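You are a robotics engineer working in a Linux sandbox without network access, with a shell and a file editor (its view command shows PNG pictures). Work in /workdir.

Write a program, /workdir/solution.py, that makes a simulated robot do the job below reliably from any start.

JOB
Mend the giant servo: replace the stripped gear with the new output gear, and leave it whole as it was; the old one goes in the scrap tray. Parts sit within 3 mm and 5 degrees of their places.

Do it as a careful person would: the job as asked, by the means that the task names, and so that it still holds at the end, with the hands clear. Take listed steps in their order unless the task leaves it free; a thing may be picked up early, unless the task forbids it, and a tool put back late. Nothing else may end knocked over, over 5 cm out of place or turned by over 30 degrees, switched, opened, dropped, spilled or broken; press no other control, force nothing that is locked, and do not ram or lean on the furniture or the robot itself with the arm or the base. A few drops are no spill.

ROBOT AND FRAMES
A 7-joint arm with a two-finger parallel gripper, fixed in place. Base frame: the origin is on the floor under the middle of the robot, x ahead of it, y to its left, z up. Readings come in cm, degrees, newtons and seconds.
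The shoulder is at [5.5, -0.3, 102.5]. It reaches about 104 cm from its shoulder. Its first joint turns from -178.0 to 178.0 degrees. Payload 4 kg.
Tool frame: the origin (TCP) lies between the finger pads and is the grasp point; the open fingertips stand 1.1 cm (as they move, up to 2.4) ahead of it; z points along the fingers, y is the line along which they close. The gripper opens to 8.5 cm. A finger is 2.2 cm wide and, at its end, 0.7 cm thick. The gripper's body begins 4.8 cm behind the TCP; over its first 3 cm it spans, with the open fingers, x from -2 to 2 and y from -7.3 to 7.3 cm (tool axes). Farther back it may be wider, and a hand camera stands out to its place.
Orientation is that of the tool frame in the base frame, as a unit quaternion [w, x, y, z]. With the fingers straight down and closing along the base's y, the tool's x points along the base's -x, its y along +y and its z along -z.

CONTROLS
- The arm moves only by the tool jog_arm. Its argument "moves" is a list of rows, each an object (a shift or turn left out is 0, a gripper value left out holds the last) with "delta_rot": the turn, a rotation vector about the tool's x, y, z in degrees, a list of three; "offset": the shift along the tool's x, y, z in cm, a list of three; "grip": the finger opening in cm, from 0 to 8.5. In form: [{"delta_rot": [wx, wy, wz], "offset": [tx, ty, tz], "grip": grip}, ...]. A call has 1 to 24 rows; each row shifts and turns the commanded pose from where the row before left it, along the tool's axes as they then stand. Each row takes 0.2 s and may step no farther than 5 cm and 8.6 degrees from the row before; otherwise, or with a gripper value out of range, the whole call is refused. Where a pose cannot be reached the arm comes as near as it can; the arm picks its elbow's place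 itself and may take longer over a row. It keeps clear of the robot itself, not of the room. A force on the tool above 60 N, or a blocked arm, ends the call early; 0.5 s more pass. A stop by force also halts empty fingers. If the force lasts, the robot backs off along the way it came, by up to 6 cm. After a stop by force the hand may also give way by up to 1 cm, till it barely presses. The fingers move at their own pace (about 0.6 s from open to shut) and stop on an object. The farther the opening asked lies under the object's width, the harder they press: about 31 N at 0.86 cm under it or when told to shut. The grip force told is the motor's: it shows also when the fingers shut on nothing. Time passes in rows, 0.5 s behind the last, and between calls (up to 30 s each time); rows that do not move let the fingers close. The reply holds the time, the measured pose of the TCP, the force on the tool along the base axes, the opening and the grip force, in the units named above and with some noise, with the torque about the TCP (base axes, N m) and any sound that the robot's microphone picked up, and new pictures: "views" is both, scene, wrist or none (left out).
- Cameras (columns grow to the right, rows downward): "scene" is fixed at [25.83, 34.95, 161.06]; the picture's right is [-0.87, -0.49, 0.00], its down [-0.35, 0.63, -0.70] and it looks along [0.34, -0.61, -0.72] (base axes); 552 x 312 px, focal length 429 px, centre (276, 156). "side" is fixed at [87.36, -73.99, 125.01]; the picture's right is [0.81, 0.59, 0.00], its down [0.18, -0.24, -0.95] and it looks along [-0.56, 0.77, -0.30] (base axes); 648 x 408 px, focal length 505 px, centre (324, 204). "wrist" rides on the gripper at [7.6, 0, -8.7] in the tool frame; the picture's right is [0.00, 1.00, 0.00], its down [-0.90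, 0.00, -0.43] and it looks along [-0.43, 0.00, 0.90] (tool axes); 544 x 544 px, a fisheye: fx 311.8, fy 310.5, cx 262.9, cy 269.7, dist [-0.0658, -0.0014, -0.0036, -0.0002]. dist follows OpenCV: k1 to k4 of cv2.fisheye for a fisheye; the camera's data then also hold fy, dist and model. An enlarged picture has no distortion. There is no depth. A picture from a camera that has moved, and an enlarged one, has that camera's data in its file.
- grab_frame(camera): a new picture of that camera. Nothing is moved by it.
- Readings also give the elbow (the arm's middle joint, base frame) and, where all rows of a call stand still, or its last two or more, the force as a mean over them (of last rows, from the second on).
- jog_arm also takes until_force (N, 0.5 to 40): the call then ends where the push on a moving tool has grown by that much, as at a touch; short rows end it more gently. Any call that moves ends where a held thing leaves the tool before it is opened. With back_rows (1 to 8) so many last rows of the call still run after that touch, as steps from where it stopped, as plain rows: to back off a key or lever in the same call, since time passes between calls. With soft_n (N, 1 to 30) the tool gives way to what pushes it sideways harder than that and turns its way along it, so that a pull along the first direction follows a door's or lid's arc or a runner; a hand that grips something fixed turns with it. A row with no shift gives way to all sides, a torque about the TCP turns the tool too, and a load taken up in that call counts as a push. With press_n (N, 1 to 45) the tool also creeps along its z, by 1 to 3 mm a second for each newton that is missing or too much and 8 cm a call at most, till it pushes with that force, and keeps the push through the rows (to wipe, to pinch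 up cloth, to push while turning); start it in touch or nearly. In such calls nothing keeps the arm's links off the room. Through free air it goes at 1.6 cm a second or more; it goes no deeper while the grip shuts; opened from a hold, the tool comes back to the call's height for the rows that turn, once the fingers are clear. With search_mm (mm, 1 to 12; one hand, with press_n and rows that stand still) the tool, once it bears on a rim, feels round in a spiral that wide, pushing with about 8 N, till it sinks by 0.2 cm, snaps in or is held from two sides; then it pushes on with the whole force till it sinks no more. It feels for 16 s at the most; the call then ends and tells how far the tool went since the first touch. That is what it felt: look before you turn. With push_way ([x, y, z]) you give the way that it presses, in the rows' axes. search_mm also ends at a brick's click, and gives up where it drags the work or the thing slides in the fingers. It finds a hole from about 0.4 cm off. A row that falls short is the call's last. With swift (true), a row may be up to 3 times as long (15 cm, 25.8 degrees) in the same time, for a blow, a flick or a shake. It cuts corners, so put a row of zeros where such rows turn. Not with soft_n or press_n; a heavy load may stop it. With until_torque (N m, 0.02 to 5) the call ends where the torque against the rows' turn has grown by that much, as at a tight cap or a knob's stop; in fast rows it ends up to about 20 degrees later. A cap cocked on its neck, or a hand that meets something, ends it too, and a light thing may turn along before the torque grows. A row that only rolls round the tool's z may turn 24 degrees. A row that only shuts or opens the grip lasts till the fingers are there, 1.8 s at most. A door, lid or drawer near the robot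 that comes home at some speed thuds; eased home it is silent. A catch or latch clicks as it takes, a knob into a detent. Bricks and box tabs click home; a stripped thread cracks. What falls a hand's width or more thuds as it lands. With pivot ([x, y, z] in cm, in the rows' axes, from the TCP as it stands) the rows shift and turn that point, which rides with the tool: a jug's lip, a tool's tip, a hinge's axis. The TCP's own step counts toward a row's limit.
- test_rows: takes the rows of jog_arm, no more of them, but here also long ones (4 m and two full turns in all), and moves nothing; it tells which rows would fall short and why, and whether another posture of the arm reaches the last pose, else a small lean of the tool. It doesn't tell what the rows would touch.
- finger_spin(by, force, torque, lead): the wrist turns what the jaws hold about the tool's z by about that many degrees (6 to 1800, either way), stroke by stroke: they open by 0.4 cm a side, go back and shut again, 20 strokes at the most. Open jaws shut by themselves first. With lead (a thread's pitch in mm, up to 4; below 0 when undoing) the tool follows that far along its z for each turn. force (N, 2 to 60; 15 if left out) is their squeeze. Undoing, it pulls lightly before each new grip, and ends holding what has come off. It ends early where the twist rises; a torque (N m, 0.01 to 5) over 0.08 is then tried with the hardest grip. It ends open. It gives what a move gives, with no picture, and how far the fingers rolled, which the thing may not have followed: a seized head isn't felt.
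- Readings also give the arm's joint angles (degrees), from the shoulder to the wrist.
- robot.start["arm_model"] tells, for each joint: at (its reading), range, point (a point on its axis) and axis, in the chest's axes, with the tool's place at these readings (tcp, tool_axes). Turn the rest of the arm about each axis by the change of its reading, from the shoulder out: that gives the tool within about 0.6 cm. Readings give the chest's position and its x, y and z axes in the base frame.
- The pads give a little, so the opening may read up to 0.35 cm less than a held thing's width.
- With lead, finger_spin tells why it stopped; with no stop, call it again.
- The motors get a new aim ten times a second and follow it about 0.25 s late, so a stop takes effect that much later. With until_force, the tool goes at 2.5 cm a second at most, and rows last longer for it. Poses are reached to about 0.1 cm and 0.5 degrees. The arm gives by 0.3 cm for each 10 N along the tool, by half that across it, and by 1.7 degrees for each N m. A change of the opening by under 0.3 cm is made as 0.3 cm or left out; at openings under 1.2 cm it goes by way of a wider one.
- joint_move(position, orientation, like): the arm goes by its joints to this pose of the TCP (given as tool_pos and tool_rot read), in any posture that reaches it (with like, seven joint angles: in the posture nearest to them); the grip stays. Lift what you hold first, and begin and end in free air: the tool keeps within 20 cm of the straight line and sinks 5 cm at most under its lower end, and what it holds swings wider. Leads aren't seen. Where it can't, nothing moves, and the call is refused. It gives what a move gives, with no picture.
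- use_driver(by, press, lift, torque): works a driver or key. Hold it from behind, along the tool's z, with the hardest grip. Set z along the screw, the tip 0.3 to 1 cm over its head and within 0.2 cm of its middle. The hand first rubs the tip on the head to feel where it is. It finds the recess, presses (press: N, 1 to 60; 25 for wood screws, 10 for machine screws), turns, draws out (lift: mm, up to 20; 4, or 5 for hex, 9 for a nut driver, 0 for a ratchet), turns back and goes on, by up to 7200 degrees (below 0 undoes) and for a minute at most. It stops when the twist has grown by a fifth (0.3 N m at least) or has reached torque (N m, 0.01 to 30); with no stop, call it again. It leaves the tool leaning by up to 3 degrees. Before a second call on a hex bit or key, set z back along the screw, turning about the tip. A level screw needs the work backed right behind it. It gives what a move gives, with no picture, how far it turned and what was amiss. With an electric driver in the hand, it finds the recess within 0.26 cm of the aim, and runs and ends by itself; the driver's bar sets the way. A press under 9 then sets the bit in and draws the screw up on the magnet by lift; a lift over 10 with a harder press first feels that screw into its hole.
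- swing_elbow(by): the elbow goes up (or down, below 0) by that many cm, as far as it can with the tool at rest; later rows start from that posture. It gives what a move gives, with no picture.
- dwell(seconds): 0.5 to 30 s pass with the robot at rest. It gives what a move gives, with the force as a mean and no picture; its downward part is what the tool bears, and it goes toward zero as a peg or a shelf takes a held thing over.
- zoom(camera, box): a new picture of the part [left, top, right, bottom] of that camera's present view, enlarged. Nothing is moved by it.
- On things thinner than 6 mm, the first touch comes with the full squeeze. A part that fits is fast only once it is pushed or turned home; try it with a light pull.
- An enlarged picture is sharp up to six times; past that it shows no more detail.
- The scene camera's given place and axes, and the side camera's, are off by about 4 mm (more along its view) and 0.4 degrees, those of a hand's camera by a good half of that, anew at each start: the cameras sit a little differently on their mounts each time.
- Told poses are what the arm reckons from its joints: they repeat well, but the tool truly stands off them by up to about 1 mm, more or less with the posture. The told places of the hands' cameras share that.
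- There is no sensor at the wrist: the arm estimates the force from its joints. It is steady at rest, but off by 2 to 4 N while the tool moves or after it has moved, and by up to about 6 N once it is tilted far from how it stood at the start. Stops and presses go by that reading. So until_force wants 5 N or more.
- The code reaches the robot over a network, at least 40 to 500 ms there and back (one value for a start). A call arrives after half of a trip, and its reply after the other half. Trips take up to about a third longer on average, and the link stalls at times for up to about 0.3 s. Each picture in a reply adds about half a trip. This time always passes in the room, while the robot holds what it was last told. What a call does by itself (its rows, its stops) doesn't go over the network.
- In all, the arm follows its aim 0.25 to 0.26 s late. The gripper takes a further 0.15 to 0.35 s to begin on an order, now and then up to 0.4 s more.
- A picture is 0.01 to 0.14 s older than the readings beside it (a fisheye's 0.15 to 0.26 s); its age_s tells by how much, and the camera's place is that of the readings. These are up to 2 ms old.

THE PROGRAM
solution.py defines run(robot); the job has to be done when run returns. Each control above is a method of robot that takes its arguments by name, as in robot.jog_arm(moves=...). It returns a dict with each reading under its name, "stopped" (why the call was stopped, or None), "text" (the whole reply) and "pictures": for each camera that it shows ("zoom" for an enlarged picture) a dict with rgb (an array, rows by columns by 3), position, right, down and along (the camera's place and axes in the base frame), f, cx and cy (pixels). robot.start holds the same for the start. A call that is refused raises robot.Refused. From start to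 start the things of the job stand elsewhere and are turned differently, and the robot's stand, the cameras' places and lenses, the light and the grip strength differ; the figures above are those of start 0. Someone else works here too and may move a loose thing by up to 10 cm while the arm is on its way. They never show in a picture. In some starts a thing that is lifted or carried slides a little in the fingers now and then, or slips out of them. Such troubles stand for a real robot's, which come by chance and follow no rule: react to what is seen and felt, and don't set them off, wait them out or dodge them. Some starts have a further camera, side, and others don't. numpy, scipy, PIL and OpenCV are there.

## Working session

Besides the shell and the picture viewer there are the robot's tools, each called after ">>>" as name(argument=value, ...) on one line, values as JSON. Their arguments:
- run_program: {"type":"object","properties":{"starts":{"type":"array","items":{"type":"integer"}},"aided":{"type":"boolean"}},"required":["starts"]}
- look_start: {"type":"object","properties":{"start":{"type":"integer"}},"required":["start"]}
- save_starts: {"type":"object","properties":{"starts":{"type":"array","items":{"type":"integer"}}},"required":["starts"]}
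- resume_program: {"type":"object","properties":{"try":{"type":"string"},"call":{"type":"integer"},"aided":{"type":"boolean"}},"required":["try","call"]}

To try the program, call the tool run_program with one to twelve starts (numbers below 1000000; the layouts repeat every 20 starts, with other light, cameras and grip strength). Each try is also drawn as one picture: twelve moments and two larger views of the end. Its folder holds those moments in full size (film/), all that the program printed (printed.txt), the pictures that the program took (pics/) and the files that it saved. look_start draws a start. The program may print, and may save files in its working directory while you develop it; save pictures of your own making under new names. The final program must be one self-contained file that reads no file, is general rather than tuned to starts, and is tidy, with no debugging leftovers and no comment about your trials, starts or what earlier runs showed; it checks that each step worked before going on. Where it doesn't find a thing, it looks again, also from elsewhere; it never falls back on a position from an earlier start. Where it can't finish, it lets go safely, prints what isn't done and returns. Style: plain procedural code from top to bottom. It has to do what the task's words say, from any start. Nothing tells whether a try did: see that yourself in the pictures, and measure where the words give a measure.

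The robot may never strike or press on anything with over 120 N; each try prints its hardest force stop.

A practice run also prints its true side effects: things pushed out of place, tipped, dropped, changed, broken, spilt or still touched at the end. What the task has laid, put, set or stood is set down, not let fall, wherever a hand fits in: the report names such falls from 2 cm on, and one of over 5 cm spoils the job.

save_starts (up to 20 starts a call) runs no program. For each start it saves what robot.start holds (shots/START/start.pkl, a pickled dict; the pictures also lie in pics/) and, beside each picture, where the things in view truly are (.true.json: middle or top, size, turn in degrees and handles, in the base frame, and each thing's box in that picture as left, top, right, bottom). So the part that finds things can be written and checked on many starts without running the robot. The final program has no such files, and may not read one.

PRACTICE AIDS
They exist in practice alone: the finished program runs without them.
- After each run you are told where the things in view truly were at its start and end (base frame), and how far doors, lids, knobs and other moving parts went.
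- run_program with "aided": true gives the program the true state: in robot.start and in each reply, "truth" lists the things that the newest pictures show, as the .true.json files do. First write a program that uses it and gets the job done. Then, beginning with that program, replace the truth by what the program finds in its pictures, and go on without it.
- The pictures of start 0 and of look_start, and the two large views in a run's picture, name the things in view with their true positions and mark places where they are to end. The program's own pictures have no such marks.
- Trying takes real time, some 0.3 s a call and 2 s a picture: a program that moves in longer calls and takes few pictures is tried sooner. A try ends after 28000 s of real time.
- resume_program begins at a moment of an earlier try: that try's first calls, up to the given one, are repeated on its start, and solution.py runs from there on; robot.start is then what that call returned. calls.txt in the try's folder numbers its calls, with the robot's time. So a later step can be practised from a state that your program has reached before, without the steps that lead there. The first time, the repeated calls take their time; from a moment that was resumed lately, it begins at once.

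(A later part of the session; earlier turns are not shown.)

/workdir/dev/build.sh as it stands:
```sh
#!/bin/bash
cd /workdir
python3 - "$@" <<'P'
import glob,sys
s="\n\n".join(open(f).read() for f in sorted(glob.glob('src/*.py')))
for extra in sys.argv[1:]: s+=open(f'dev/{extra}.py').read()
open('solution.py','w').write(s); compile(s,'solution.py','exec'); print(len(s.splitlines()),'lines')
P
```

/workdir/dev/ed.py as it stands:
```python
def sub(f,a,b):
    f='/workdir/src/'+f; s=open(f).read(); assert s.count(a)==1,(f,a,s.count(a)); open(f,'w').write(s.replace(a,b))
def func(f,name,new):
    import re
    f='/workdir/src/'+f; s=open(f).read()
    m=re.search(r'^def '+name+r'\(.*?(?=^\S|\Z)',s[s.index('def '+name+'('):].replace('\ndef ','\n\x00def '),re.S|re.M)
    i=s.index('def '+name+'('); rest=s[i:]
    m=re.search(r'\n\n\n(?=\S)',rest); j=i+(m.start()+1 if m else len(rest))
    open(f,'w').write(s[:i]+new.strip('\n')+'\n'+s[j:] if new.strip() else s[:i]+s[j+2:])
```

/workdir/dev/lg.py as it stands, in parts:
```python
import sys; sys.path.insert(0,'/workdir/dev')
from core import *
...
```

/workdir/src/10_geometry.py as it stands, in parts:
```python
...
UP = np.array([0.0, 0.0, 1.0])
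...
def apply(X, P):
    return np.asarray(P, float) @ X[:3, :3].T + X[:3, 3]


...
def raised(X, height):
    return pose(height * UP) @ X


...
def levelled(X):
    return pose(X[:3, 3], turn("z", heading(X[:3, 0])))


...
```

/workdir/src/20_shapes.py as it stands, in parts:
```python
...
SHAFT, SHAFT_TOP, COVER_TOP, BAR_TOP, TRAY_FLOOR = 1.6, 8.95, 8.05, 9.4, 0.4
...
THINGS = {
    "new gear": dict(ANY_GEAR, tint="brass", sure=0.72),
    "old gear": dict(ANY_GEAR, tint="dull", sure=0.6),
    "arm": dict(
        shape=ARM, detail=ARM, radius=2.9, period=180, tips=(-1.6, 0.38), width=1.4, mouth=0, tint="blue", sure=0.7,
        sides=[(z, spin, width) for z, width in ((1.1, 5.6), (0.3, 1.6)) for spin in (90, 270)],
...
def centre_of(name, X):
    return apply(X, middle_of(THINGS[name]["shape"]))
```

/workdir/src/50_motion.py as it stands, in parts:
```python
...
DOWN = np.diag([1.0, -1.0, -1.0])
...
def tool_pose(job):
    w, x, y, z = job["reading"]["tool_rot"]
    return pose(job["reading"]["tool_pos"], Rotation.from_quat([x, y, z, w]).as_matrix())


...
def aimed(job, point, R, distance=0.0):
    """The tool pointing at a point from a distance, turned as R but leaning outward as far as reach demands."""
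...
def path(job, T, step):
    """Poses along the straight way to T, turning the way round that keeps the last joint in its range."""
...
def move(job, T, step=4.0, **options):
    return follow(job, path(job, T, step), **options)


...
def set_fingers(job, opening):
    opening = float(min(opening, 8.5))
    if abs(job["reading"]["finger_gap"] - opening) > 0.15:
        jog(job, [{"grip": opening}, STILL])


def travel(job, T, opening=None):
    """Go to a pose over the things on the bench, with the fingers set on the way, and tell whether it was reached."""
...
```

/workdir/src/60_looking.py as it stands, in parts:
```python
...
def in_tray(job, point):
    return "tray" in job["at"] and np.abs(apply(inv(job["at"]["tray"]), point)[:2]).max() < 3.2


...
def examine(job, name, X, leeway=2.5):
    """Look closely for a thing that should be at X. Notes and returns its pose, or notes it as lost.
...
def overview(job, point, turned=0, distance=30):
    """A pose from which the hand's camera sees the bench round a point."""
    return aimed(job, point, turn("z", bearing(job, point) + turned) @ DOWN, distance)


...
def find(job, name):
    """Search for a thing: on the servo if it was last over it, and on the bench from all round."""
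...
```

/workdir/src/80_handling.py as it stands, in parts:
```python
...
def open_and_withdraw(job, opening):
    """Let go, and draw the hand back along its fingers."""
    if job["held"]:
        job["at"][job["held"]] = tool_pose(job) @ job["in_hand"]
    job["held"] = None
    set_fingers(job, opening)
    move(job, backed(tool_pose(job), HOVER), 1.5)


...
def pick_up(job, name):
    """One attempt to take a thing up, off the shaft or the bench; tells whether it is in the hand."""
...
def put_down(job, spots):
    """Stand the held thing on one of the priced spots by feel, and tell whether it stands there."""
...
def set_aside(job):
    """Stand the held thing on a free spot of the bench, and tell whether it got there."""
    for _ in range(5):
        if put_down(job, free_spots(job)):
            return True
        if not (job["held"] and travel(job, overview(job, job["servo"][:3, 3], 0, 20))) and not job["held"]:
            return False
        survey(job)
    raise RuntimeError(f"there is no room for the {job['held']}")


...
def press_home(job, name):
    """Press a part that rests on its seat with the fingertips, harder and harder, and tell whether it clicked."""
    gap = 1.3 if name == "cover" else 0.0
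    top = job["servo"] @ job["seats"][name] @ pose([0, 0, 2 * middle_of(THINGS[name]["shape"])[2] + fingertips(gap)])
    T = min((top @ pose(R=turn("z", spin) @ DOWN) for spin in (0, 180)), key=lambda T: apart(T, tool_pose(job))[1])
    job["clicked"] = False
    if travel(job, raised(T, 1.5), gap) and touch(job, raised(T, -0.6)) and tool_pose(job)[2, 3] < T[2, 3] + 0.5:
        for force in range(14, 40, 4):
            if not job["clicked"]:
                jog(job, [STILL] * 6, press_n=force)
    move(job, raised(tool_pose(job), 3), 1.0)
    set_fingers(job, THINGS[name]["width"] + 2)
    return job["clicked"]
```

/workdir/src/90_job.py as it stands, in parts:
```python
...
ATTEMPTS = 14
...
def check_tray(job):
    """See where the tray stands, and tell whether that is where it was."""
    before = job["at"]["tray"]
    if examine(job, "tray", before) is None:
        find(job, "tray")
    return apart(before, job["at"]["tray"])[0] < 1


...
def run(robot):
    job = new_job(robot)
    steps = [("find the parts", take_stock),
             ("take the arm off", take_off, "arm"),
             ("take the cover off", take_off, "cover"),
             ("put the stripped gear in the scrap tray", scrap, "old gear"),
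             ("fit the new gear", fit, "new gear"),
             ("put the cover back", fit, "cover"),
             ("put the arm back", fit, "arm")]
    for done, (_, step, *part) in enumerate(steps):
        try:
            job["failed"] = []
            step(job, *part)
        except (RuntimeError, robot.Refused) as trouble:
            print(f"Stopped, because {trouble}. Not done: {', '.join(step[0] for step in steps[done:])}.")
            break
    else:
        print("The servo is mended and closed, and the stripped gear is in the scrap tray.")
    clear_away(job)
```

View /workdir/runs/011_start14/film.png

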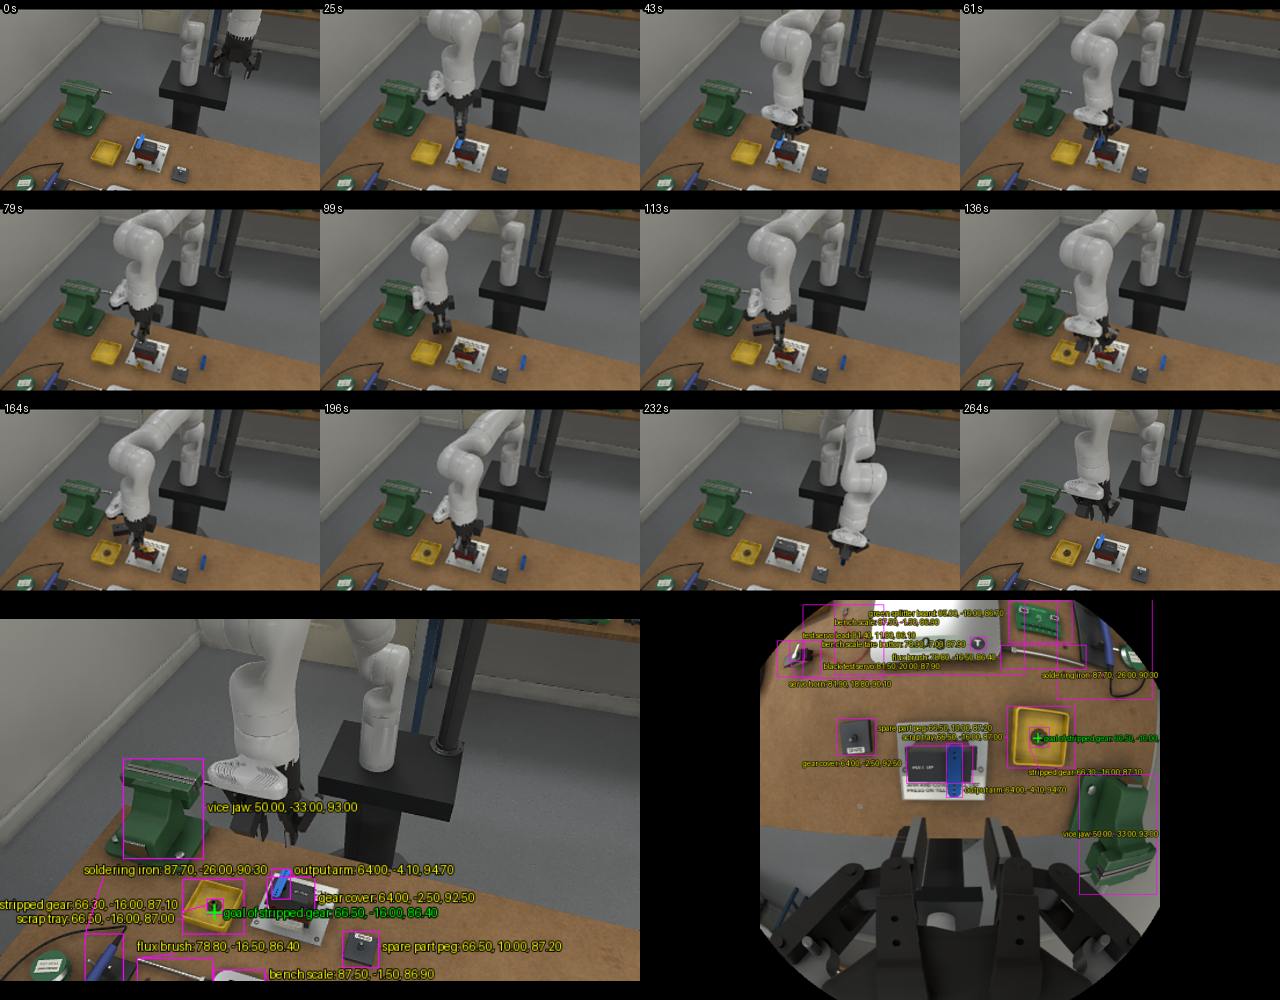

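```bash
cd /workdir && ls runs/010_start14 runs/011_start14; grep -n "LOST\|left the tool\|thud" runs/010_start14/notes.txt | cut -c1-220; cat runs/011_start7/notes.txt | sed -n '8,200p' | grep -v "servo p\|#.*TOUCH" | cut -c1-190
```

```text
runs/010_start14:
calls.txt
film
film.png
log.pkl
notes.txt
pics
printed.txt
solution.py

runs/011_start14:
calls.txt
film
film.png
log.pkl
notes.txt
pics
printed.txt
solution.py
36:    LOST {'old gear'}
57:    #103 t208.9 [68.3, -3.43, 91.69] F [0.5, 1.3, 1.8] gap 0.0  stopped in row 6: the held thing left the tool; the commanded pose is now the measured one 
58:    LOST {'new gear'}
87:    #154 t291.2 [65.23, 2.67, 100.52] F [-0.4, 1.2, 2.3] gap 0.0  stopped in row 7: the held thing left the tool; the commanded pose is now the measured one ['heard: thud']
88:    LOST {'cover'}
find tray #16 t45.1
  examine tray p7 share 0.85/0.85 fill 0.92 [40.42, -35.55, 86.0] h48.0 t0.0 TRUE d[-0.28, 0.15, -0.02] dyaw-87 tilt0
find new gear #19 t47.6
  examine new gear p9 share 0.11/0.65 fill 0.96 NONE [48.27, -48.01, 87.19] h43.0 t121.3 TRUE d[-0.05, -0.03, -0.08] dyaw-104 tilt122
  examine new gear p10 share 0.09/0.40 fill 1.00 NONE [42.64, -38.66, 87.25] h134.0 t69.1 TRUE d[-5.72, 10.2, 0.6] dyaw-13 tilt122
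  examine new gear p11 share 0.09/0.46 fill 1.00 NONE [42.36, -39.49, 87.73] h147.2 t69.4 TRUE d[-6.01, 9.37, 1.07] dyaw0 tilt122
  examine new gear p12 share 0.19/0.43 fill 0.99 NONE [49.24, -80.1, 86.13] h-139.1 t126.6 TRUE d[1.74, -31.31, -1.19] dyaw74 tilt122
  examine new gear p14 share 0.20/0.73 fill 0.97 [48.31, -48.08, 87.1] h24.6 t121.5 TRUE d[-0.01, -0.1, -0.17] dyaw-122 tilt122
take_off arm #27 t69.3
  pick_up arm #27 t69.3
    plan_grip arm w1.4 o3.4 tilt 0 lean 0 post [67.0, 0.0, 84.0, 90.0]
    examine arm p15 share 0.69/0.79 fill 0.82 [50.91, -42.31, 94.28] h-134.8 t2.7 TRUE d[0.08, 0.07, 0.23] dyaw0 tilt0
    #34 t88.2 [49.66, -43.52, 98.5] F [0.6, -1.5, -1.5] gap 1.4   ['heard: pop']
  set_aside  #34 t88.2
    plan_release S[11.8, -8.2, 0.0] z 88.78 tilt 0 lean 0
    grip True p16 share 0.78/0.78 H [1.51, 0.08, 3.03] z[0.05, -0.0, -1.0] TRUE d[-0.08, -0.0, -0.04] dyaw-0 tilt3
    plan_release S[11.8, -8.2, 0.0] z 88.95 tilt 0 lean 3
take_off cover #41 t101.5
  pick_up cover #41 t101.5
    plan_grip cover w3.4 o5.4 tilt 0 lean 0 post [67.0, 0.0, 82.0, -2.0]
    examine cover p17 share 0.89/0.89 fill 0.93 [51.97, -43.49, 90.99] h135.0 t0.5 TRUE d[-0.04, 0.02, 0.02] dyaw-0 tilt0
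    #49 t117.1 [51.87, -43.54, 99.07] F [-0.2, -2.0, -1.3] gap 3.38   ['heard: pop']
  set_aside  #49 t117.1
    plan_release S[24.2, 7.0, 0.0] z 89.33 tilt 0 lean 0
    grip True p18 share 0.82/0.82 H [-0.06, 0.0, 3.34] z[0.0, 0.0, -1.0] TRUE d[-0.01, 0.01, -0.02] dyaw-0 tilt1
    plan_release S[24.2, 7.0, 0.0] z 89.34 tilt 0 lean 0
scrap old gear #56 t130.6
  pick_up old gear #56 t130.6
    plan_grip old gear w1.35 o3.4 tilt 0 lean 0 post [66.0, 0.0, 81.0, -2.0]
    examine old gear p19 share 0.57/0.57 fill 0.90 [50.8, -42.4, 92.31] h138.4 t0.8 TRUE d[0.01, 0.0, 0.01] dyaw3 tilt0
  examine tray p20 share 0.92/0.92 fill 0.96 [40.42, -35.55, 86.0] h42.0 t0.0 TRUE d[-0.28, 0.15, -0.02] dyaw-93 tilt0
  plan_release S[13.8, 2.5, 0.4] z 89.52 tilt 0 lean 0
  grip True p21 share 0.86/0.86 H [0.0, 0.0, 3.13] z[-0.02, 0.01, -1.0] TRUE d[0.0, 0.05, 0.01] dyaw13 tilt1
  plan_release S[13.8, 2.5, 0.4] z 89.53 tilt 0 lean 1
  examine old gear p22 share 0.64/0.64 fill 0.81 [40.41, -35.62, 86.39] h134.8 t0.2 TRUE d[0.01, -0.02, -0.01] dyaw13 tilt0
  examine tray p23 share 0.79/0.79 fill 0.89 [40.76, -35.89, 86.0] h48.0 t0.0 TRUE d[0.06, -0.19, -0.02] dyaw-87 tilt0
fit new gear #74 t160.9
  pick_up new gear #74 t160.9
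    plan_grip new gear w2.55 o4.5 tilt 121 lean 48 post [70.0, 44.0, 95.0, 118.0]
    examine new gear p24 share 0.65/0.65 fill 0.95 [48.35, -48.01, 87.24] h24.8 t121.7 TRUE d[0.03, -0.03, -0.03] dyaw-122 tilt122
  grip True p25 share 0.90/0.90 H [-0.38, 0.03, 1.42] z[-0.96, -0.0, -0.28] TRUE d[0.06, -0.01, 0.08] dyaw-137 tilt122
  put_on  #84 t186.5
  -> put_on False
  set_aside  #84 t186.5
    plan_release S[15.7, 11.2, 0.0] z 88.75 tilt 40 lean 33
    grip True p26 share 0.86/0.86 H [-0.48, 0.05, 1.4] z[-0.96, -0.0, -0.28] TRUE d[0.02, -0.08, 0.09] dyaw133 tilt40
    plan_release S[15.7, 11.2, 0.0] z 88.75 tilt 40 lean 33
  pick_up new gear #91 t202.1
    find new gear #91 t202.1
      examine new gear p28 share 0.42/0.78 fill 0.96 [33.67, -39.85, 86.05] h-131.3 t1.2 TRUE d[-0.02, -0.06, 0.05] dyaw134 tilt0
    plan_grip new gear w1.35 o3.4 tilt 1 lean 1 post [52.0, 0.0, 57.0, -46.0]
    examine new gear p29 share 0.89/0.89 fill 0.97 [33.71, -39.82, 86.0] h-131.3 t0.5 TRUE d[0.0, -0.03, -0.0] dyaw134 tilt0
  grip True p30 share 0.89/0.89 H [-0.06, -0.02, 3.08] z[-0.0, 0.0, -1.0] TRUE d[0.03, 0.02, 0.06] dyaw143 tilt0
  put_on  #104 t228.1
    grip True p31 share 0.91/0.91 H [-0.04, 0.03, 3.1] z[-0.01, 0.0, -1.0] TRUE d[-0.05, -0.01, 0.04] dyaw143 tilt0
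    grip True p33 share 0.87/0.87 H [-0.04, 0.0, 3.08] z[-0.01, 0.0, -1.0] TRUE d[0.0, 0.03, 0.0] dyaw143 tilt0
    line_up T [50.88, -42.41, 95.4] off [-0.06, 0.04]
  examine new gear p36 share 0.84/0.84 fill 0.96 [50.83, -42.38, 92.34] h-63.5 t0.2 TRUE d[0.03, 0.02, 0.04] dyaw143 tilt0
  misfit new gear [0.02, 0.02, 0.0, 0.2]
fit cover #120 t249.5
  pick_up cover #120 t249.5
    plan_grip cover w3.4 o5.4 tilt 0 lean 0 post [43.0, 0.0, 48.0, 7.0]
    examine cover p37 share 0.84/0.84 fill 0.89 [29.91, -31.34, 85.96] h134.6 t0.5 TRUE d[-0.0, -0.03, -0.02] dyaw-0 tilt0
  grip True p38 share 0.82/0.82 H [-0.12, 0.04, 3.34] z[0.01, -0.0, -1.0] TRUE d[0.01, -0.01, -0.01] dyaw-0 tilt0
  put_on  #129 t266.4
    grip True p39 share 0.85/0.85 H [-0.09, 0.03, 3.34] z[0.01, 0.0, -1.0] TRUE d[-0.02, -0.03, -0.0] dyaw0 tilt1
    grip True p41 share 0.83/0.83 H [-0.09, 0.06, 3.31] z[0.01, 0.0, -1.0] TRUE d[-0.02, -0.06, -0.07] dyaw0 tilt0
    line_up T [52.05, -43.54, 94.36] off [0.02, -0.01]
  examine cover p44 share 0.91/0.91 fill 0.94 [51.99, -43.54, 91.12] h134.7 t0.4 TRUE d[-0.02, -0.03, -0.06] dyaw-0 tilt0
  misfit cover [0.01, 0.07, 0.16, 0.43]
  press_home cover #142 t283.0
    #146 t291.5 [51.92, -43.51, 96.54] F [-1.9, 1.6, 14.6] gap 1.33 14  
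    #147 t293.4 [51.93, -43.5, 96.54] F [-2.6, 2.3, 18.3] gap 1.33 18  
    #148 t295.3 [51.91, -43.47, 96.42] F [-2.9, 2.1, 20.7] gap 1.33 22  ['heard: snap']
  examine cover p46 share 0.84/0.84 fill 0.96 [51.95, -43.51, 90.99] h134.9 t0.4 TRUE d[-0.05, 0.0, 0.02] dyaw-0 tilt0
  misfit cover [0.04, -0.0, 0.04, 0.43]
fit arm #152 t298.7
  pick_up arm #152 t298.7
    plan_grip arm w1.4 o3.4 tilt 0 lean 0 post [54.0, 0.0, 57.0, 50.0]
    examine arm p47 share 0.81/0.81 fill 0.84 [49.42, -29.33, 85.8] h-164.8 t1.6 TRUE d[-0.06, -0.02, -0.15] dyaw0 tilt0
  grip True p48 share 0.80/0.80 H [1.57, 0.02, 2.67] z[-0.0, -0.0, -1.0] TRUE d[-0.16, -0.06, -0.16] dyaw-0 tilt0
  put_on  #161 t316.8
    grip True p49 share 0.75/0.75 H [1.44, 0.04, 2.72] z[-0.0, 0.0, -1.0] TRUE d[-0.1, -0.2, -0.24] dyaw0 tilt1
    grip True p51 share 0.72/0.75 H [1.51, 0.01, 2.68] z[-0.01, -0.0, -1.0] TRUE d[-0.07, -0.12, -0.18] dyaw0 tilt1
    line_up T [49.76, -43.46, 96.78] off [0.0, -0.03]
  examine arm p54 share 0.50/0.81 fill 0.82 [50.88, -42.37, 94.33] h-134.7 t2.2 TRUE d[0.06, 0.02, 0.08] dyaw0 tilt0
  misfit arm [0.02, 0.24, 0.01, 2.18]
  press_home arm #177 t338.0
    #182 t349.1 [50.75, -42.37, 97.89] F [-1.8, -0.1, 14.5] gap 0.0 14  
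    #183 t351.0 [50.72, -42.35, 97.77] F [-3.7, 1.0, 18.0] gap 0.0 18  ['heard: snap']
  examine arm p56 share 0.70/0.83 fill 0.86 [50.83, -42.39, 94.07] h-134.8 t0.1 TRUE d[0.03, 0.0, 0.02] dyaw0 tilt0
  misfit arm [0.03, -0.01, 0.11, 0.11]
cpu 61 t 358.5 pics 57 calls 188
```

```bash
cd /workdir && cat > /tmp/e1.py <<'P'
import sys; sys.path.insert(0,'/workdir/dev')
from ed import *
sub('80_handling.py','''        if not (job["held"] and travel(job, overview(job, job["servo"][:3, 3], 0, 20))) and not job["held"]:
            return False
''','''        if job["held"]:
            travel(job, overview(job, job["servo"][:3, 3], 0, 20))
        if not job["held"]:
            return False
''')
sub('80_handling.py','''    move(job, raised(tool_pose(job), 3), 1.0)
    set_fingers(job, THINGS[name]["width"] + 2)
''','''    move(job, raised(T, 1), 0.5)
    move(job, raised(T, 3), 1.0)
    set_fingers(job, THINGS[name]["width"] + 2)
''')
func('90_job.py','scrap','''
def lies_in_tray(job, name):
    """Look whether a thing lies in the tray."""
    check_tray(job)
    if examine(job, name, job["at"][name]) is None:
        find(job, name)
    return in_tray(job, centre_of(name, job["at"][name]))


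def scrap(job, name):
    """Stand a thing in the tray, and see that it is there."""
    for _ in range(ATTEMPTS):
        if job["held"] or pick_up(job, name):
            above = aimed(job, apply(job["at"]["tray"], [0, 0, 8]), levelled(tool_pose(job))[:3, :3] @ DOWN)
            if travel(job, above) and check_tray(job) and job["held"]:
                put_down(job, [(0, apply(job["at"]["tray"], TRAY_FLOOR * UP))])
        if not job["held"] and lies_in_tray(job, name):
            return
    raise RuntimeError(f"the {name} did not get into the tray")


def keep_in_tray(job, name):
    travel(job, overview(job, job["at"]["tray"][:3, 3], 0, 14))
    if not lies_in_tray(job, name):
        scrap(job, name)
''')
sub('90_job.py','''             ("put the arm back", fit, "arm")]''','''             ("put the arm back", fit, "arm"),
             ("see that the stripped gear is still in the tray", keep_in_tray, "old gear")]''')
P
python3 /tmp/e1.py && dev/build.sh wrap
```

```text
1459 lines
```

>>> run_program(starts=[21,22,23,24,25,26,28,29,30,31], aided=true)

```text
start 21: the program ran to its end; ended at 326 s after 166 calls; force stops 0; side effects: none; picture: runs/012_start21/film.png
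truly, at the start (base frame, cm): output gear middle [61.1, 1.5, 86.7], turned 24.0 degrees; gear cover middle [54.0, -2.5, 92.5], turned -90.0 degrees; output arm middle [54.0, -4.1, 94.7], turned -90.0 degrees; scrap tray top [56.5, -16.0, 86.4], turned -90.0 degrees; spare part peg middle [56.5, 10.0, 87.2], turned -90.0 degrees; servo horn middle [71.9, 18.8, 90.1], turned to 20.0 degrees (shut -62.0, open 62.0); black test servo middle [71.5, 20.0, 87.9], turned -90.0 degrees; aileron trim knob middle [73.2, 34.5, 91.0], turned to -0.0 degrees (shut -90.0, open 90.0); test servo lead middle [71.4, 11.8, 86.1]
truly, at the end (base frame, cm): output gear middle [54.0, -4.1, 93.0], turned -73.0 degrees; gear cover middle [54.0, -2.5, 92.5], turned -90.0 degrees; output arm middle [54.0, -4.1, 94.7], turned -90.0 degrees; stripped gear middle [56.2, -15.6, 87.1], turned -64.0 degrees; scrap tray top [56.5, -16.0, 86.4], turned -90.0 degrees; scrap tray middle [56.5, -16.0, 87.0], turned -90.0 degrees; flux brush middle [68.8, -16.5, 86.4], turned 90.0 degrees; bench scale tare button middle [68.9, -7.0, 87.9], slid to -0.0 (shut 0.0, open 0.2); soldering iron middle [77.7, -26.0, 90.3], turned -90.0 degrees; vice jaw middle [40.0, -33.0, 93.0], slid to 0.0 (shut 0.0, open 8.0); green splitter board middle [75.0, -16.0, 86.7], turned -90.0 degrees; iron stand middle [77.5, -26.0, 88.6], turned -90.0 degrees; bench scale middle [77.5, -1.5, 86.9], turned -90.0 degrees; spare part peg middle [56.5, 10.0, 87.2], turned -90.0 degrees; solder reel middle [74.5, -34.8, 87.2], turned -70.0 degrees; vice screw bar middle [32.5, -33.0, 90.6], turned to 0.0 degrees (shut 0.0, open -200.0)
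truly, parts that move: servo horn turns from -62 (shut) to 62 (open) degrees: 20 at the start, 20 to 20 on the way, 20 at the end; aileron trim knob turns from -90 (shut) to 90 (open) degrees: -0 at the start, -0 to -0 on the way, -0 at the end; bench scale tare button slides from 0 (shut) to 2 (open) mm: -0 at the start, -0 to -0 on the way, -0 at the end; vice jaw slides from 0 (shut) to 80 (open) mm: 0 at the start, 0 to 0 on the way, 0 at the end; tester knob turns from -120 (shut) to 120 (open) degrees: -0 at the start, -0 to -0 on the way, -0 at the end; tester switch turns from -12 (shut) to 12 (open) degrees: -12 at the start, -12 to -12 on the way, -12 at the end; aileron stick turns from 0 (shut) to 25 (open) degrees: 0 at the start, 0 to 0 on the way, 0 at the end; vice screw bar turns from 0 (shut) to -200 (open) degrees: 0 at the start, 0 to 0 on the way, 0 at the end
The servo is mended and closed, and the stripped gear is in the scrap tray.

start 22: the program ran to its end; ended at 296 s after 165 calls; force stops 0; side effects: none; picture: runs/012_start22/film.png
truly, at the start (base frame, cm): output gear middle [52.0, 20.5, 86.7], turned -44.0 degrees; gear cover middle [54.0, 2.5, 92.5], turned -90.0 degrees; output arm middle [54.0, 0.9, 94.7], turned -90.0 degrees; scrap tray top [56.5, -11.0, 86.4], turned -90.0 degrees; spare part peg middle [56.5, 15.0, 87.2], turned -90.0 degrees
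truly, at the end (base frame, cm): output gear middle [54.0, 0.9, 93.0], turned 7.0 degrees; gear cover middle [54.0, 2.5, 92.5], turned -90.0 degrees; output arm middle [54.0, 0.9, 94.7], turned -90.0 degrees; stripped gear middle [56.4, -11.2, 87.1], turned -133.0 degrees; scrap tray top [56.5, -11.0, 86.4], turned -90.0 degrees; scrap tray middle [56.5, -11.0, 87.0], turned -90.0 degrees; flux brush middle [68.8, -11.5, 86.4], turned 90.0 degrees; bench scale tare button middle [68.9, -2.0, 87.9], slid to -0.0 (shut 0.0, open 0.2); soldering iron middle [77.7, -21.0, 90.3], turned -90.0 degrees; vice jaw middle [40.0, -28.0, 93.0], slid to 0.0 (shut 0.0, open 8.0); green splitter board middle [75.0, -11.0, 86.7], turned -90.0 degrees; iron stand middle [77.5, -21.0, 88.6], turned -90.0 degrees; bench scale middle [77.5, 3.5, 86.9], turned -90.0 degrees; solder reel middle [74.5, -29.8, 87.2], turned -70.0 degrees; spare part peg middle [56.5, 15.0, 87.2], turned -90.0 degrees; flux jar lid middle [84.5, -10.2, 88.4], turned -90.0 degrees
truly, parts that move: bench scale tare button slides from 0 (shut) to 2 (open) mm: -0 at the start, -0 to -0 on the way, -0 at the end; vice jaw slides from 0 (shut) to 80 (open) mm: 0 at the start, 0 to 0 on the way, 0 at the end; servo horn turns from -62 (shut) to 62 (open) degrees: 20 at the start, 20 to 20 on the way, 20 at the end; aileron trim knob turns from -90 (shut) to 90 (open) degrees: -0 at the start, -0 to -0 on the way, -0 at the end; tester knob turns from -120 (shut) to 120 (open) degrees: -0 at the start, -0 to -0 on the way, -0 at the end; tester switch turns from -12 (shut) to 12 (open) degrees: -12 at the start, -12 to -12 on the way, -12 at the end; aileron stick turns from 0 (shut) to 25 (open) degrees: 0 at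 the start, 0 to 0 on the way, 0 at the end; transmitter switch turns from -12 (shut) to 12 (open) degrees: -12 at the start, -12 to -12 on the way, -12 at the end
The servo is mended and closed, and the stripped gear is in the scrap tray.

start 23: the program ran to its end; ended at 167 s after 99 calls; force stops 0; side effects: none; picture: runs/012_start23/film.png
truly, at the start (base frame, cm): output gear middle [49.6, -1.2, 86.7], turned -110.0 degrees; gear cover middle [54.0, -12.5, 92.5], turned -90.0 degrees; output arm middle [54.0, -14.1, 94.7], turned -90.0 degrees; scrap tray top [56.5, -26.0, 86.4], turned -90.0 degrees; spare part peg middle [56.5, 0.0, 87.2], turned -90.0 degrees; scrap tray middle [56.5, -26.0, 87.0], turned -90.0 degrees; vice jaw middle [39.9, -43.0, 93.0], slid to 0.0 (shut 0.0, open 8.0); vice screw bar middle [32.5, -43.0, 90.6], turned to 0.0 degrees (shut 0.0, open -200.0); bench scale tare button middle [68.9, -17.0, 87.9], slid to -0.0 (shut 0.0, open 0.2)
truly, at the end (base frame, cm): output gear middle [49.6, -1.2, 86.7], turned -110.0 degrees; gear cover middle [62.1, 6.9, 87.5], turned -75.0 degrees; output arm middle [51.6, 7.6, 86.6], turned -90.0 degrees; stripped gear middle [57.1, 14.9, 86.7], turned -59.0 degrees; scrap tray top [56.5, -26.0, 86.4], turned -90.0 degrees; servo horn middle [71.9, 8.8, 90.1], turned to 20.0 degrees (shut -62.0, open 62.0); black test servo middle [71.5, 10.0, 87.9], turned -90.0 degrees; aileron trim knob middle [73.2, 24.5, 91.0], turned to -0.0 degrees (shut -90.0, open 90.0); spare part peg middle [56.5, 0.0, 87.2], turned -90.0 degrees; aileron stick middle [79.2, 25.4, 92.5], turned to 0.0 degrees (shut 0.0, open 25.0); test servo lead middle [71.4, 1.8, 86.1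]; transmitter switch middle [72.9, 35.5, 90.5], turned to -12.0 degrees (shut -12.0, open 12.0); tester switch middle [82.3, 12.9, 88.9], turned to -12.0 degrees (shut -12.0, open 12.0); tester knob middle [82.3, 9.8, 89.4], turned to -0.0 degrees (shut -120.0, open 120.0); radio transmitter middle [78.6, 30.0, 88.5], turned -90.0 degrees; flap lever middle [77.9, 34.6, 92.2], turned to -25.0 degrees (shut -25.0, open 25.0)
truly, parts that move: vice jaw slides from 0 (shut) to 80 (open) mm: 0 at the start, 0 to 0 on the way, 0 at the end; vice screw bar turns from 0 (shut) to -200 (open) degrees: 0 at the start, 0 to 0 on the way, 0 at the end; bench scale tare button slides from 0 (shut) to 2 (open) mm: -0 at the start, -0 to -0 on the way, -0 at the end; servo horn turns from -62 (shut) to 62 (open) degrees: 20 at the start, 20 to 20 on the way, 20 at the end; aileron trim knob turns from -90 (shut) to 90 (open) degrees: -0 at the start, -0 to -0 on the way, -0 at the end; tester knob turns from -120 (shut) to 120 (open) degrees: -0 at the start, -0 to -0 on the way, -0 at the end; tester switch turns from -12 (shut) to 12 (open) degrees: -12 at the start, -12 to -12 on the way, -12 at the end; aileron stick turns from 0 (shut) to 25 (open) degrees: 0 at the start, 0 to 0 on the way, 0 at the end
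Stopped, because the old gear did not get into the tray. Not done: put the stripped gear in the scrap tray, fit the new gear, put the cover back, put the arm back, see that the stripped gear is still in the tray.

start 24: the program ran to its end; ended at 775 s after 289 calls; force stops 0; side effects: none; picture: runs/012_start24/film.png
truly, at the start (base frame, cm): output gear middle [55.1, 7.4, 87.0], turned 123.0 degrees; gear cover middle [64.0, 2.5, 92.5], turned -90.0 degrees; output arm middle [64.0, 0.9, 94.7], turned -90.0 degrees; scrap tray top [66.5, -11.0, 86.4], turned -90.0 degrees; vice jaw middle [50.0, -28.0, 93.0], slid to 0.0 (shut 0.0, open 8.0); vice screw bar middle [42.5, -28.0, 90.6], turned to 0.0 degrees (shut 0.0, open -200.0); scrap tray middle [66.5, -11.0, 87.0], turned -90.0 degrees; flux brush middle [78.8, -11.5, 86.4], turned 90.0 degrees
truly, at the end (base frame, cm): output gear middle [55.1, 7.4, 87.0], turned 123.0 degrees; gear cover middle [58.0, 30.3, 87.5], turned -90.0 degrees; output arm middle [60.3, 21.5, 86.6], turned -90.0 degrees; stripped gear middle [64.4, -8.9, 87.3], turned -75.0 degrees; scrap tray top [66.6, -11.0, 86.4], turned -90.0 degrees; vice jaw middle [50.0, -28.0, 93.0], slid to 0.0 (shut 0.0, open 8.0); scrap tray middle [66.6, -11.0, 87.0], turned -90.0 degrees; vice screw bar middle [42.5, -28.0, 90.6], turned to 0.0 degrees (shut 0.0, open -200.0); soldering iron middle [87.7, -21.0, 90.3], turned -90.0 degrees; flux brush middle [78.8, -11.5, 86.4], turned 90.0 degrees; bench scale tare button middle [78.9, -2.0, 87.9], slid to -0.0 (shut 0.0, open 0.2); green splitter board middle [85.0, -11.0, 86.7], turned -90.0 degrees; solder reel middle [84.5, -29.8, 87.2], turned -70.0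 degrees; iron stand middle [87.5, -21.0, 88.6], turned -90.0 degrees; flux jar lid middle [94.5, -10.2, 88.4], turned -90.0 degrees; soldering iron cord middle [91.2, -31.8, 86.7]
truly, parts that move: vice jaw slides from 0 (shut) to 80 (open) mm: 0 at the start, 0 to 0 on the way, 0 at the end; vice screw bar turns from 0 (shut) to -200 (open) degrees: 0 at the start, 0 to 0 on the way, 0 at the end; bench scale tare button slides from 0 (shut) to 2 (open) mm: -0 at the start, -0 to -0 on the way, -0 at the end; servo horn turns from -62 (shut) to 62 (open) degrees: 20 at the start, 20 to 20 on the way, 20 at the end; aileron trim knob turns from -90 (shut) to 90 (open) degrees: -0 at the start, -0 to -0 on the way, -0 at the end; tester knob turns from -120 (shut) to 120 (open) degrees: -0 at the start, -0 to -0 on the way, -0 at the end; tester switch turns from -12 (shut) to 12 (open) degrees: -12 at the start, -12 to -12 on the way, -12 at the end; transmitter switch turns from -12 (shut) to 12 (open) degrees: -12 at the start, -12 to -12 on the way, -12 at the end
Stopped, because the old gear is nowhere to be seen. Not done: put the stripped gear in the scrap tray, fit the new gear, put the cover back, put the arm back, see that the stripped gear is still in the tray.

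start 25: the program ran to its end; ended at 273 s after 167 calls; force stops 0; side effects: none; picture: runs/012_start25/film.png
truly, at the start (base frame, cm): output gear middle [56.8, 23.0, 86.7], turned -145.0 degrees; gear cover middle [49.0, 2.5, 92.5], turned -90.0 degrees; output arm middle [49.0, 0.9, 94.7], turned -90.0 degrees; scrap tray top [51.5, -11.0, 86.4], turned -90.0 degrees; spare part peg middle [51.5, 15.0, 87.2], turned -90.0 degrees
truly, at the end (base frame, cm): output gear middle [49.0, 0.9, 93.0], turned -118.0 degrees; gear cover middle [49.0, 2.5, 92.5], turned -90.0 degrees; output arm middle [49.0, 0.9, 94.7], turned -90.0 degrees; stripped gear middle [51.5, -11.3, 87.1], turned -123.0 degrees; scrap tray top [51.5, -11.0, 86.4], turned -90.0 degrees; scrap tray middle [51.5, -11.0, 87.0], turned -90.0 degrees; flux brush middle [63.8, -11.5, 86.4], turned 90.0 degrees; bench scale tare button middle [63.9, -2.0, 87.9], slid to -0.0 (shut 0.0, open 0.2); vice jaw middle [35.0, -28.0, 93.0], slid to 0.0 (shut 0.0, open 8.0); soldering iron middle [72.7, -21.0, 90.3], turned -90.0 degrees; green splitter board middle [70.0, -11.0, 86.7], turned -90.0 degrees; iron stand middle [72.5, -21.0, 88.6], turned -90.0 degrees; bench scale middle [72.5, 3.5, 86.9], turned -90.0 degrees; solder reel middle [69.5, -29.8, 87.2], turned -70.0 degrees; vice screw bar middle [27.5, -28.0, 90.6], turned to 0.0 degrees (shut 0.0, open -200.0); spare part peg middle [51.5, 15.0, 87.2], turned -90.0 degrees
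truly, parts that move: bench scale tare button slides from 0 (shut) to 2 (open) mm: -0 at the start, -0 to -0 on the way, -0 at the end; servo horn turns from -62 (shut) to 62 (open) degrees: 20 at the start, 20 to 20 on the way, 20 at the end; vice jaw slides from 0 (shut) to 80 (open) mm: 0 at the start, 0 to 0 on the way, 0 at the end; aileron trim knob turns from -90 (shut) to 90 (open) degrees: -0 at the start, -0 to -0 on the way, -0 at the end; tester knob turns from -120 (shut) to 120 (open) degrees: -0 at the start, -0 to -0 on the way, -0 at the end; tester switch turns from -12 (shut) to 12 (open) degrees: -12 at the start, -12 to -12 on the way, -12 at the end; aileron stick turns from 0 (shut) to 25 (open) degrees: 0 at the start, 0 to 0 on the way, 0 at the end; transmitter switch turns from -12 (shut) to 12 (open) degrees: -12 at the start, -12 to -12 on the way, -12 at the end
The servo is mended and closed, and the stripped gear is in the scrap tray.

start 26: the program ran to its end; ended at 374 s after 183 calls; force stops 0; side effects: none; picture: runs/012_start26/film.png
truly, at the start (base frame, cm): output gear middle [64.9, 7.2, 86.7], turned -83.0 degrees; gear cover middle [64.0, -7.5, 92.5], turned -90.0 degrees; output arm middle [64.0, -9.1, 94.7], turned -90.0 degrees; scrap tray top [66.5, -21.0, 86.4], turned -90.0 degrees; vice screw bar middle [42.5, -38.0, 90.6], turned to 0.0 degrees (shut 0.0, open -200.0); vice jaw middle [49.9, -38.0, 93.0], slid to 0.0 (shut 0.0, open 8.0)
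truly, at the end (base frame, cm): output gear middle [64.0, -9.1, 93.0], turned -93.0 degrees; gear cover middle [64.0, -7.5, 92.5], turned -90.0 degrees; output arm middle [64.0, -9.1, 94.7], turned -90.0 degrees; stripped gear middle [66.3, -21.0, 87.1], turned -63.0 degrees; scrap tray top [66.5, -21.0, 86.4], turned -90.0 degrees; scrap tray middle [66.5, -21.0, 87.0], turned -90.0 degrees; flux brush middle [78.8, -21.5, 86.4], turned 90.0 degrees; bench scale tare button middle [78.9, -12.0, 87.9], slid to -0.0 (shut 0.0, open 0.2); soldering iron middle [87.7, -31.0, 90.3], turned -90.0 degrees; vice jaw middle [49.9, -38.0, 93.0], slid to 0.0 (shut 0.0, open 8.0); green splitter board middle [85.0, -21.0, 86.7], turned -90.0 degrees; iron stand middle [87.5, -31.0, 88.6], turned -90.0 degrees; bench scale middle [87.5, -6.5, 86.9], turned -90.0 degrees; solder reel middle [84.5, -39.8, 87.2], turned -70.0 degrees; flux jar lid middle [94.5, -20.2, 88.4], turned -90.0 degrees; vice screw bar middle [42.5, -38.0, 90.6], turned to 0.0 degrees (shut 0.0, open -200.0)
truly, parts that move: vice screw bar turns from 0 (shut) to -200 (open) degrees: 0 at the start, 0 to 0 on the way, 0 at the end; vice jaw slides from 0 (shut) to 80 (open) mm: 0 at the start, 0 to 0 on the way, 0 at the end; bench scale tare button slides from 0 (shut) to 2 (open) mm: -0 at the start, -0 to -0 on the way, -0 at the end; tester knob turns from -120 (shut) to 120 (open) degrees: -0 at the start, -0 to -0 on the way, -0 at the end; servo horn turns from -62 (shut) to 62 (open) degrees: 20 at the start, 20 to 20 on the way, 20 at the end; aileron trim knob turns from -90 (shut) to 90 (open) degrees: -0 at the start, -0 to -0 on the way, -0 at the end; tester switch turns from -12 (shut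) to 12 (open) degrees: -12 at the start, -12 to -12 on the way, -12 at the end; aileron stick turns from 0 (shut) to 25 (open) degrees: 0 at the start, 0 to 0 on the way, 0 at the end
The servo is mended and closed, and the stripped gear is in the scrap tray.

start 28: the program ran to its end; ended at 476 s after 235 calls; force stops 0; side effects: none; picture: runs/012_start28/film.png
truly, at the start (base frame, cm): output gear middle [69.4, 11.0, 86.7], turned 48.0 degrees; gear cover middle [59.0, -2.5, 92.5], turned -90.0 degrees; output arm middle [59.0, -4.1, 94.7], turned -90.0 degrees; scrap tray top [61.5, -16.0, 86.4], turned -90.0 degrees; spare part peg middle [61.5, 10.0, 87.2], turned -90.0 degrees; scrap tray middle [61.5, -16.0, 87.0], turned -90.0 degrees
truly, at the end (base frame, cm): output gear middle [59.0, -4.1, 93.0], turned 107.0 degrees; gear cover middle [59.0, -2.5, 92.5], turned -90.0 degrees; output arm middle [59.0, -4.1, 94.7], turned -90.0 degrees; stripped gear middle [61.6, -16.5, 87.1], turned 16.0 degrees; scrap tray top [61.6, -16.4, 86.4], turned -91.0 degrees; scrap tray middle [61.6, -16.4, 87.0], turned -91.0 degrees; flux brush middle [73.8, -16.5, 86.4], turned 90.0 degrees; bench scale tare button middle [73.9, -7.0, 87.9], slid to -0.0 (shut 0.0, open 0.2); soldering iron middle [82.7, -26.0, 90.3], turned -90.0 degrees; vice jaw middle [45.0, -33.0, 93.0], slid to 0.0 (shut 0.0, open 8.0); green splitter board middle [80.0, -16.0, 86.7], turned -90.0 degrees; iron stand middle [82.5, -26.0, 88.6], turned -90.0 degrees; solder reel middle [79.5, -34.8, 87.2], turned -70.0 degrees; bench scale middle [82.5, -1.5, 86.9], turned -90.0 degrees; vice screw bar middle [37.5, -33.0, 90.6], turned to 0.0 degrees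 (shut 0.0, open -200.0); spare part peg middle [61.5, 10.0, 87.2], turned -90.0 degrees
truly, parts that move: bench scale tare button slides from 0 (shut) to 2 (open) mm: -0 at the start, -0 to -0 on the way, -0 at the end; servo horn turns from -62 (shut) to 62 (open) degrees: 20 at the start, 20 to 20 on the way, 20 at the end; vice jaw slides from 0 (shut) to 80 (open) mm: 0 at the start, 0 to 0 on the way, 0 at the end; aileron trim knob turns from -90 (shut) to 90 (open) degrees: -0 at the start, -0 to -0 on the way, -0 at the end; tester knob turns from -120 (shut) to 120 (open) degrees: -0 at the start, -0 to -0 on the way, -0 at the end; tester switch turns from -12 (shut) to 12 (open) degrees: -12 at the start, -12 to -12 on the way, -12 at the end; aileron stick turns from 0 (shut) to 25 (open) degrees: 0 at the start, 0 to 0 on the way, 0 at the end; vice screw bar turns from 0 (shut) to -200 (open) degrees: 0 at the start, 0 to 0 on the way, 0 at the end
The servo is mended and closed, and the stripped gear is in the scrap tray.

start 29: the program ran to its end; ended at 299 s after 166 calls; force stops 0; side effects: none; picture: runs/012_start29/film.png
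truly, at the start (base frame, cm): output gear middle [56.7, -11.2, 87.3], turned 4.0 degrees; gear cover middle [64.0, -12.5, 92.5], turned -90.0 degrees; output arm middle [64.0, -14.1, 94.7], turned -90.0 degrees; scrap tray top [66.5, -26.0, 86.4], turned -90.0 degrees; spare part peg middle [66.5, 0.0, 87.2], turned -90.0 degrees
truly, at the end (base frame, cm): output gear middle [64.0, -14.1, 93.0], turned -63.0 degrees; gear cover middle [64.0, -12.5, 92.5], turned -90.0 degrees; output arm middle [64.0, -14.1, 94.7], turned -90.0 degrees; stripped gear middle [66.2, -25.6, 87.1], turned -73.0 degrees; scrap tray top [66.5, -26.0, 86.4], turned -90.0 degrees; scrap tray middle [66.5, -26.0, 87.0], turned -90.0 degrees; flux brush middle [78.8, -26.5, 86.4], turned 90.0 degrees; bench scale tare button middle [78.9, -17.0, 87.9], slid to -0.0 (shut 0.0, open 0.2); soldering iron middle [87.7, -36.0, 90.3], turned -90.0 degrees; vice jaw middle [49.9, -43.0, 93.0], slid to 0.0 (shut 0.0, open 8.0); green splitter board middle [85.0, -26.0, 86.7], turned -90.0 degrees; iron stand middle [87.5, -36.0, 88.6], turned -90.0 degrees; bench scale middle [87.5, -11.5, 86.9], turned -90.0 degrees; spare part peg middle [66.5, 0.0, 87.2], turned -90.0 degrees; solder reel middle [84.5, -44.8, 87.2], turned -70.0 degrees; flux jar lid middle [94.5, -25.2, 88.4], turned -90.0 degrees
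truly, parts that move: bench scale tare button slides from 0 (shut) to 2 (open) mm: -0 at the start, -0 to -0 on the way, -0 at the end; servo horn turns from -62 (shut) to 62 (open) degrees: 20 at the start, 20 to 20 on the way, 20 at the end; vice jaw slides from 0 (shut) to 80 (open) mm: 0 at the start, 0 to 0 on the way, 0 at the end; aileron trim knob turns from -90 (shut) to 90 (open) degrees: -0 at the start, -0 to -0 on the way, -0 at the end; tester knob turns from -120 (shut) to 120 (open) degrees: -0 at the start, -0 to -0 on the way, -0 at the end; tester switch turns from -12 (shut) to 12 (open) degrees: -12 at the start, -12 to -12 on the way, -12 at the end; aileron stick turns from 0 (shut) to 25 (open) degrees: 0 at the start, 0 to 0 on the way, 0 at the end; transmitter switch turns from -12 (shut) to 12 (open) degrees: -12 at the start, -12 to -12 on the way, -12 at the end
The servo is mended and closed, and the stripped gear is in the scrap tray.

start 30: the program ran to its end; ended at 276 s after 166 calls; force stops 0; side effects: none; picture: runs/012_start30/film.png
truly, at the start (base frame, cm): output gear middle [52.0, -6.8, 86.7], turned 2.0 degrees; gear cover middle [59.0, -17.5, 92.5], turned -90.0 degrees; output arm middle [59.0, -19.1, 94.7], turned -90.0 degrees; scrap tray top [61.5, -31.0, 86.4], turned -90.0 degrees; vice screw bar middle [37.5, -48.0, 90.6], turned to 0.0 degrees (shut 0.0, open -200.0); vice jaw middle [44.9, -48.0, 93.0], slid to 0.0 (shut 0.0, open 8.0)
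truly, at the end (base frame, cm): output gear middle [59.0, -19.1, 93.0], turned -44.0 degrees; gear cover middle [59.0, -17.5, 92.5], turned -90.0 degrees; output arm middle [59.0, -19.1, 94.7], turned -90.0 degrees; stripped gear middle [61.5, -30.9, 87.1], turned -64.0 degrees; scrap tray top [61.5, -31.0, 86.4], turned -90.0 degrees; scrap tray middle [61.5, -31.0, 87.0], turned -90.0 degrees; flux brush middle [73.8, -31.5, 86.4], turned 90.0 degrees; bench scale tare button middle [73.9, -22.0, 87.9], slid to -0.0 (shut 0.0, open 0.2); soldering iron middle [82.7, -41.0, 90.3], turned -90.0 degrees; vice jaw middle [44.9, -48.0, 93.0], slid to 0.0 (shut 0.0, open 8.0); green splitter board middle [80.0, -31.0, 86.7], turned -90.0 degrees; iron stand middle [82.5, -41.0, 88.6], turned -90.0 degrees; bench scale middle [82.5, -16.5, 86.9], turned -90.0 degrees; spare part peg middle [61.5, -5.0, 87.2], turned -90.0 degrees; solder reel middle [79.5, -49.8, 87.2], turned -70.0 degrees; vice screw bar middle [37.5, -48.0, 90.6], turned to 0.0 degrees (shut 0.0, open -200.0)
truly, parts that move: vice screw bar turns from 0 (shut) to -200 (open) degrees: 0 at the start, 0 to 0 on the way, 0 at the end; vice jaw slides from 0 (shut) to 80 (open) mm: 0 at the start, 0 to 0 on the way, 0 at the end; bench scale tare button slides from 0 (shut) to 2 (open) mm: -0 at the start, -0 to -0 on the way, -0 at the end; servo horn turns from -62 (shut) to 62 (open) degrees: 20 at the start, 20 to 20 on the way, 20 at the end; aileron trim knob turns from -90 (shut) to 90 (open) degrees: -0 at the start, -0 to -0 on the way, -0 at the end; tester knob turns from -120 (shut) to 120 (open) degrees: -0 at the start, -0 to -0 on the way, -0 at the end; tester switch turns from -12 (shut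) to 12 (open) degrees: -12 at the start, -12 to -12 on the way, -12 at the end; aileron stick turns from 0 (shut) to 25 (open) degrees: 0 at the start, 0 to 0 on the way, 0 at the end
The servo is mended and closed, and the stripped gear is in the scrap tray.

start 31: the program ran to its end; ended at 538 s after 298 calls; force stops 0; side effects: none; picture: runs/012_start31/film.png
truly, at the start (base frame, cm): output gear middle [66.7, 23.6, 86.7], turned -130.0 degrees; gear cover middle [59.0, 2.5, 92.5], turned -90.0 degrees; output arm middle [59.0, 0.9, 94.7], turned -90.0 degrees; scrap tray top [61.5, -11.0, 86.4], turned -90.0 degrees; spare part peg middle [61.5, 15.0, 87.2], turned -90.0 degrees; vice jaw middle [45.0, -28.0, 93.0], slid to 0.0 (shut 0.0, open 8.0); scrap tray middle [61.5, -11.0, 87.0], turned -90.0 degrees; vice screw bar middle [37.5, -28.0, 90.6], turned to 0.0 degrees (shut 0.0, open -200.0)
truly, at the end (base frame, cm): output gear middle [59.0, 0.9, 93.0], turned 126.0 degrees; gear cover middle [59.0, 2.5, 92.5], turned -90.0 degrees; output arm middle [59.0, 0.9, 94.7], turned -90.0 degrees; stripped gear middle [61.4, -10.7, 87.1], turned -64.0 degrees; scrap tray top [61.5, -11.0, 86.4], turned -90.0 degrees; scrap tray middle [61.5, -11.0, 87.0], turned -90.0 degrees; flux brush middle [73.8, -11.5, 86.4], turned 90.0 degrees; bench scale tare button middle [73.9, -2.0, 87.9], slid to -0.0 (shut 0.0, open 0.2); soldering iron middle [82.7, -21.0, 90.3], turned -90.0 degrees; vice jaw middle [45.0, -28.0, 93.0], slid to -0.0 (shut 0.0, open 8.0); green splitter board middle [80.0, -11.0, 86.7], turned -90.0 degrees; iron stand middle [82.5, -21.0, 88.6], turned -90.0 degrees; bench scale middle [82.5,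 3.5, 86.9], turned -90.0 degrees; spare part peg middle [61.5, 15.0, 87.2], turned -90.0 degrees; solder reel middle [79.5, -29.8, 87.2], turned -70.0 degrees; flux jar lid middle [89.5, -10.2, 88.4], turned -90.0 degrees
truly, parts that move: vice jaw slides from 0 (shut) to 80 (open) mm: 0 at the start, 0 to 0 on the way, -0 at the end; vice screw bar turns from 0 (shut) to -200 (open) degrees: 0 at the start, 0 to 0 on the way, 0 at the end; bench scale tare button slides from 0 (shut) to 2 (open) mm: -0 at the start, -0 to -0 on the way, -0 at the end; servo horn turns from -62 (shut) to 62 (open) degrees: 20 at the start, 20 to 20 on the way, 20 at the end; aileron trim knob turns from -90 (shut) to 90 (open) degrees: -0 at the start, -0 to -0 on the way, -0 at the end; tester knob turns from -120 (shut) to 120 (open) degrees: -0 at the start, -0 to -0 on the way, -0 at the end; tester switch turns from -12 (shut) to 12 (open) degrees: -12 at the start, -12 to -12 on the way, -12 at the end; aileron stick turns from 0 (shut) to 25 (open) degrees: 0 at the start, 0 to 0 on the way, 0 at the end
The servo is mended and closed, and the stripped gear is in the scrap tray.
```

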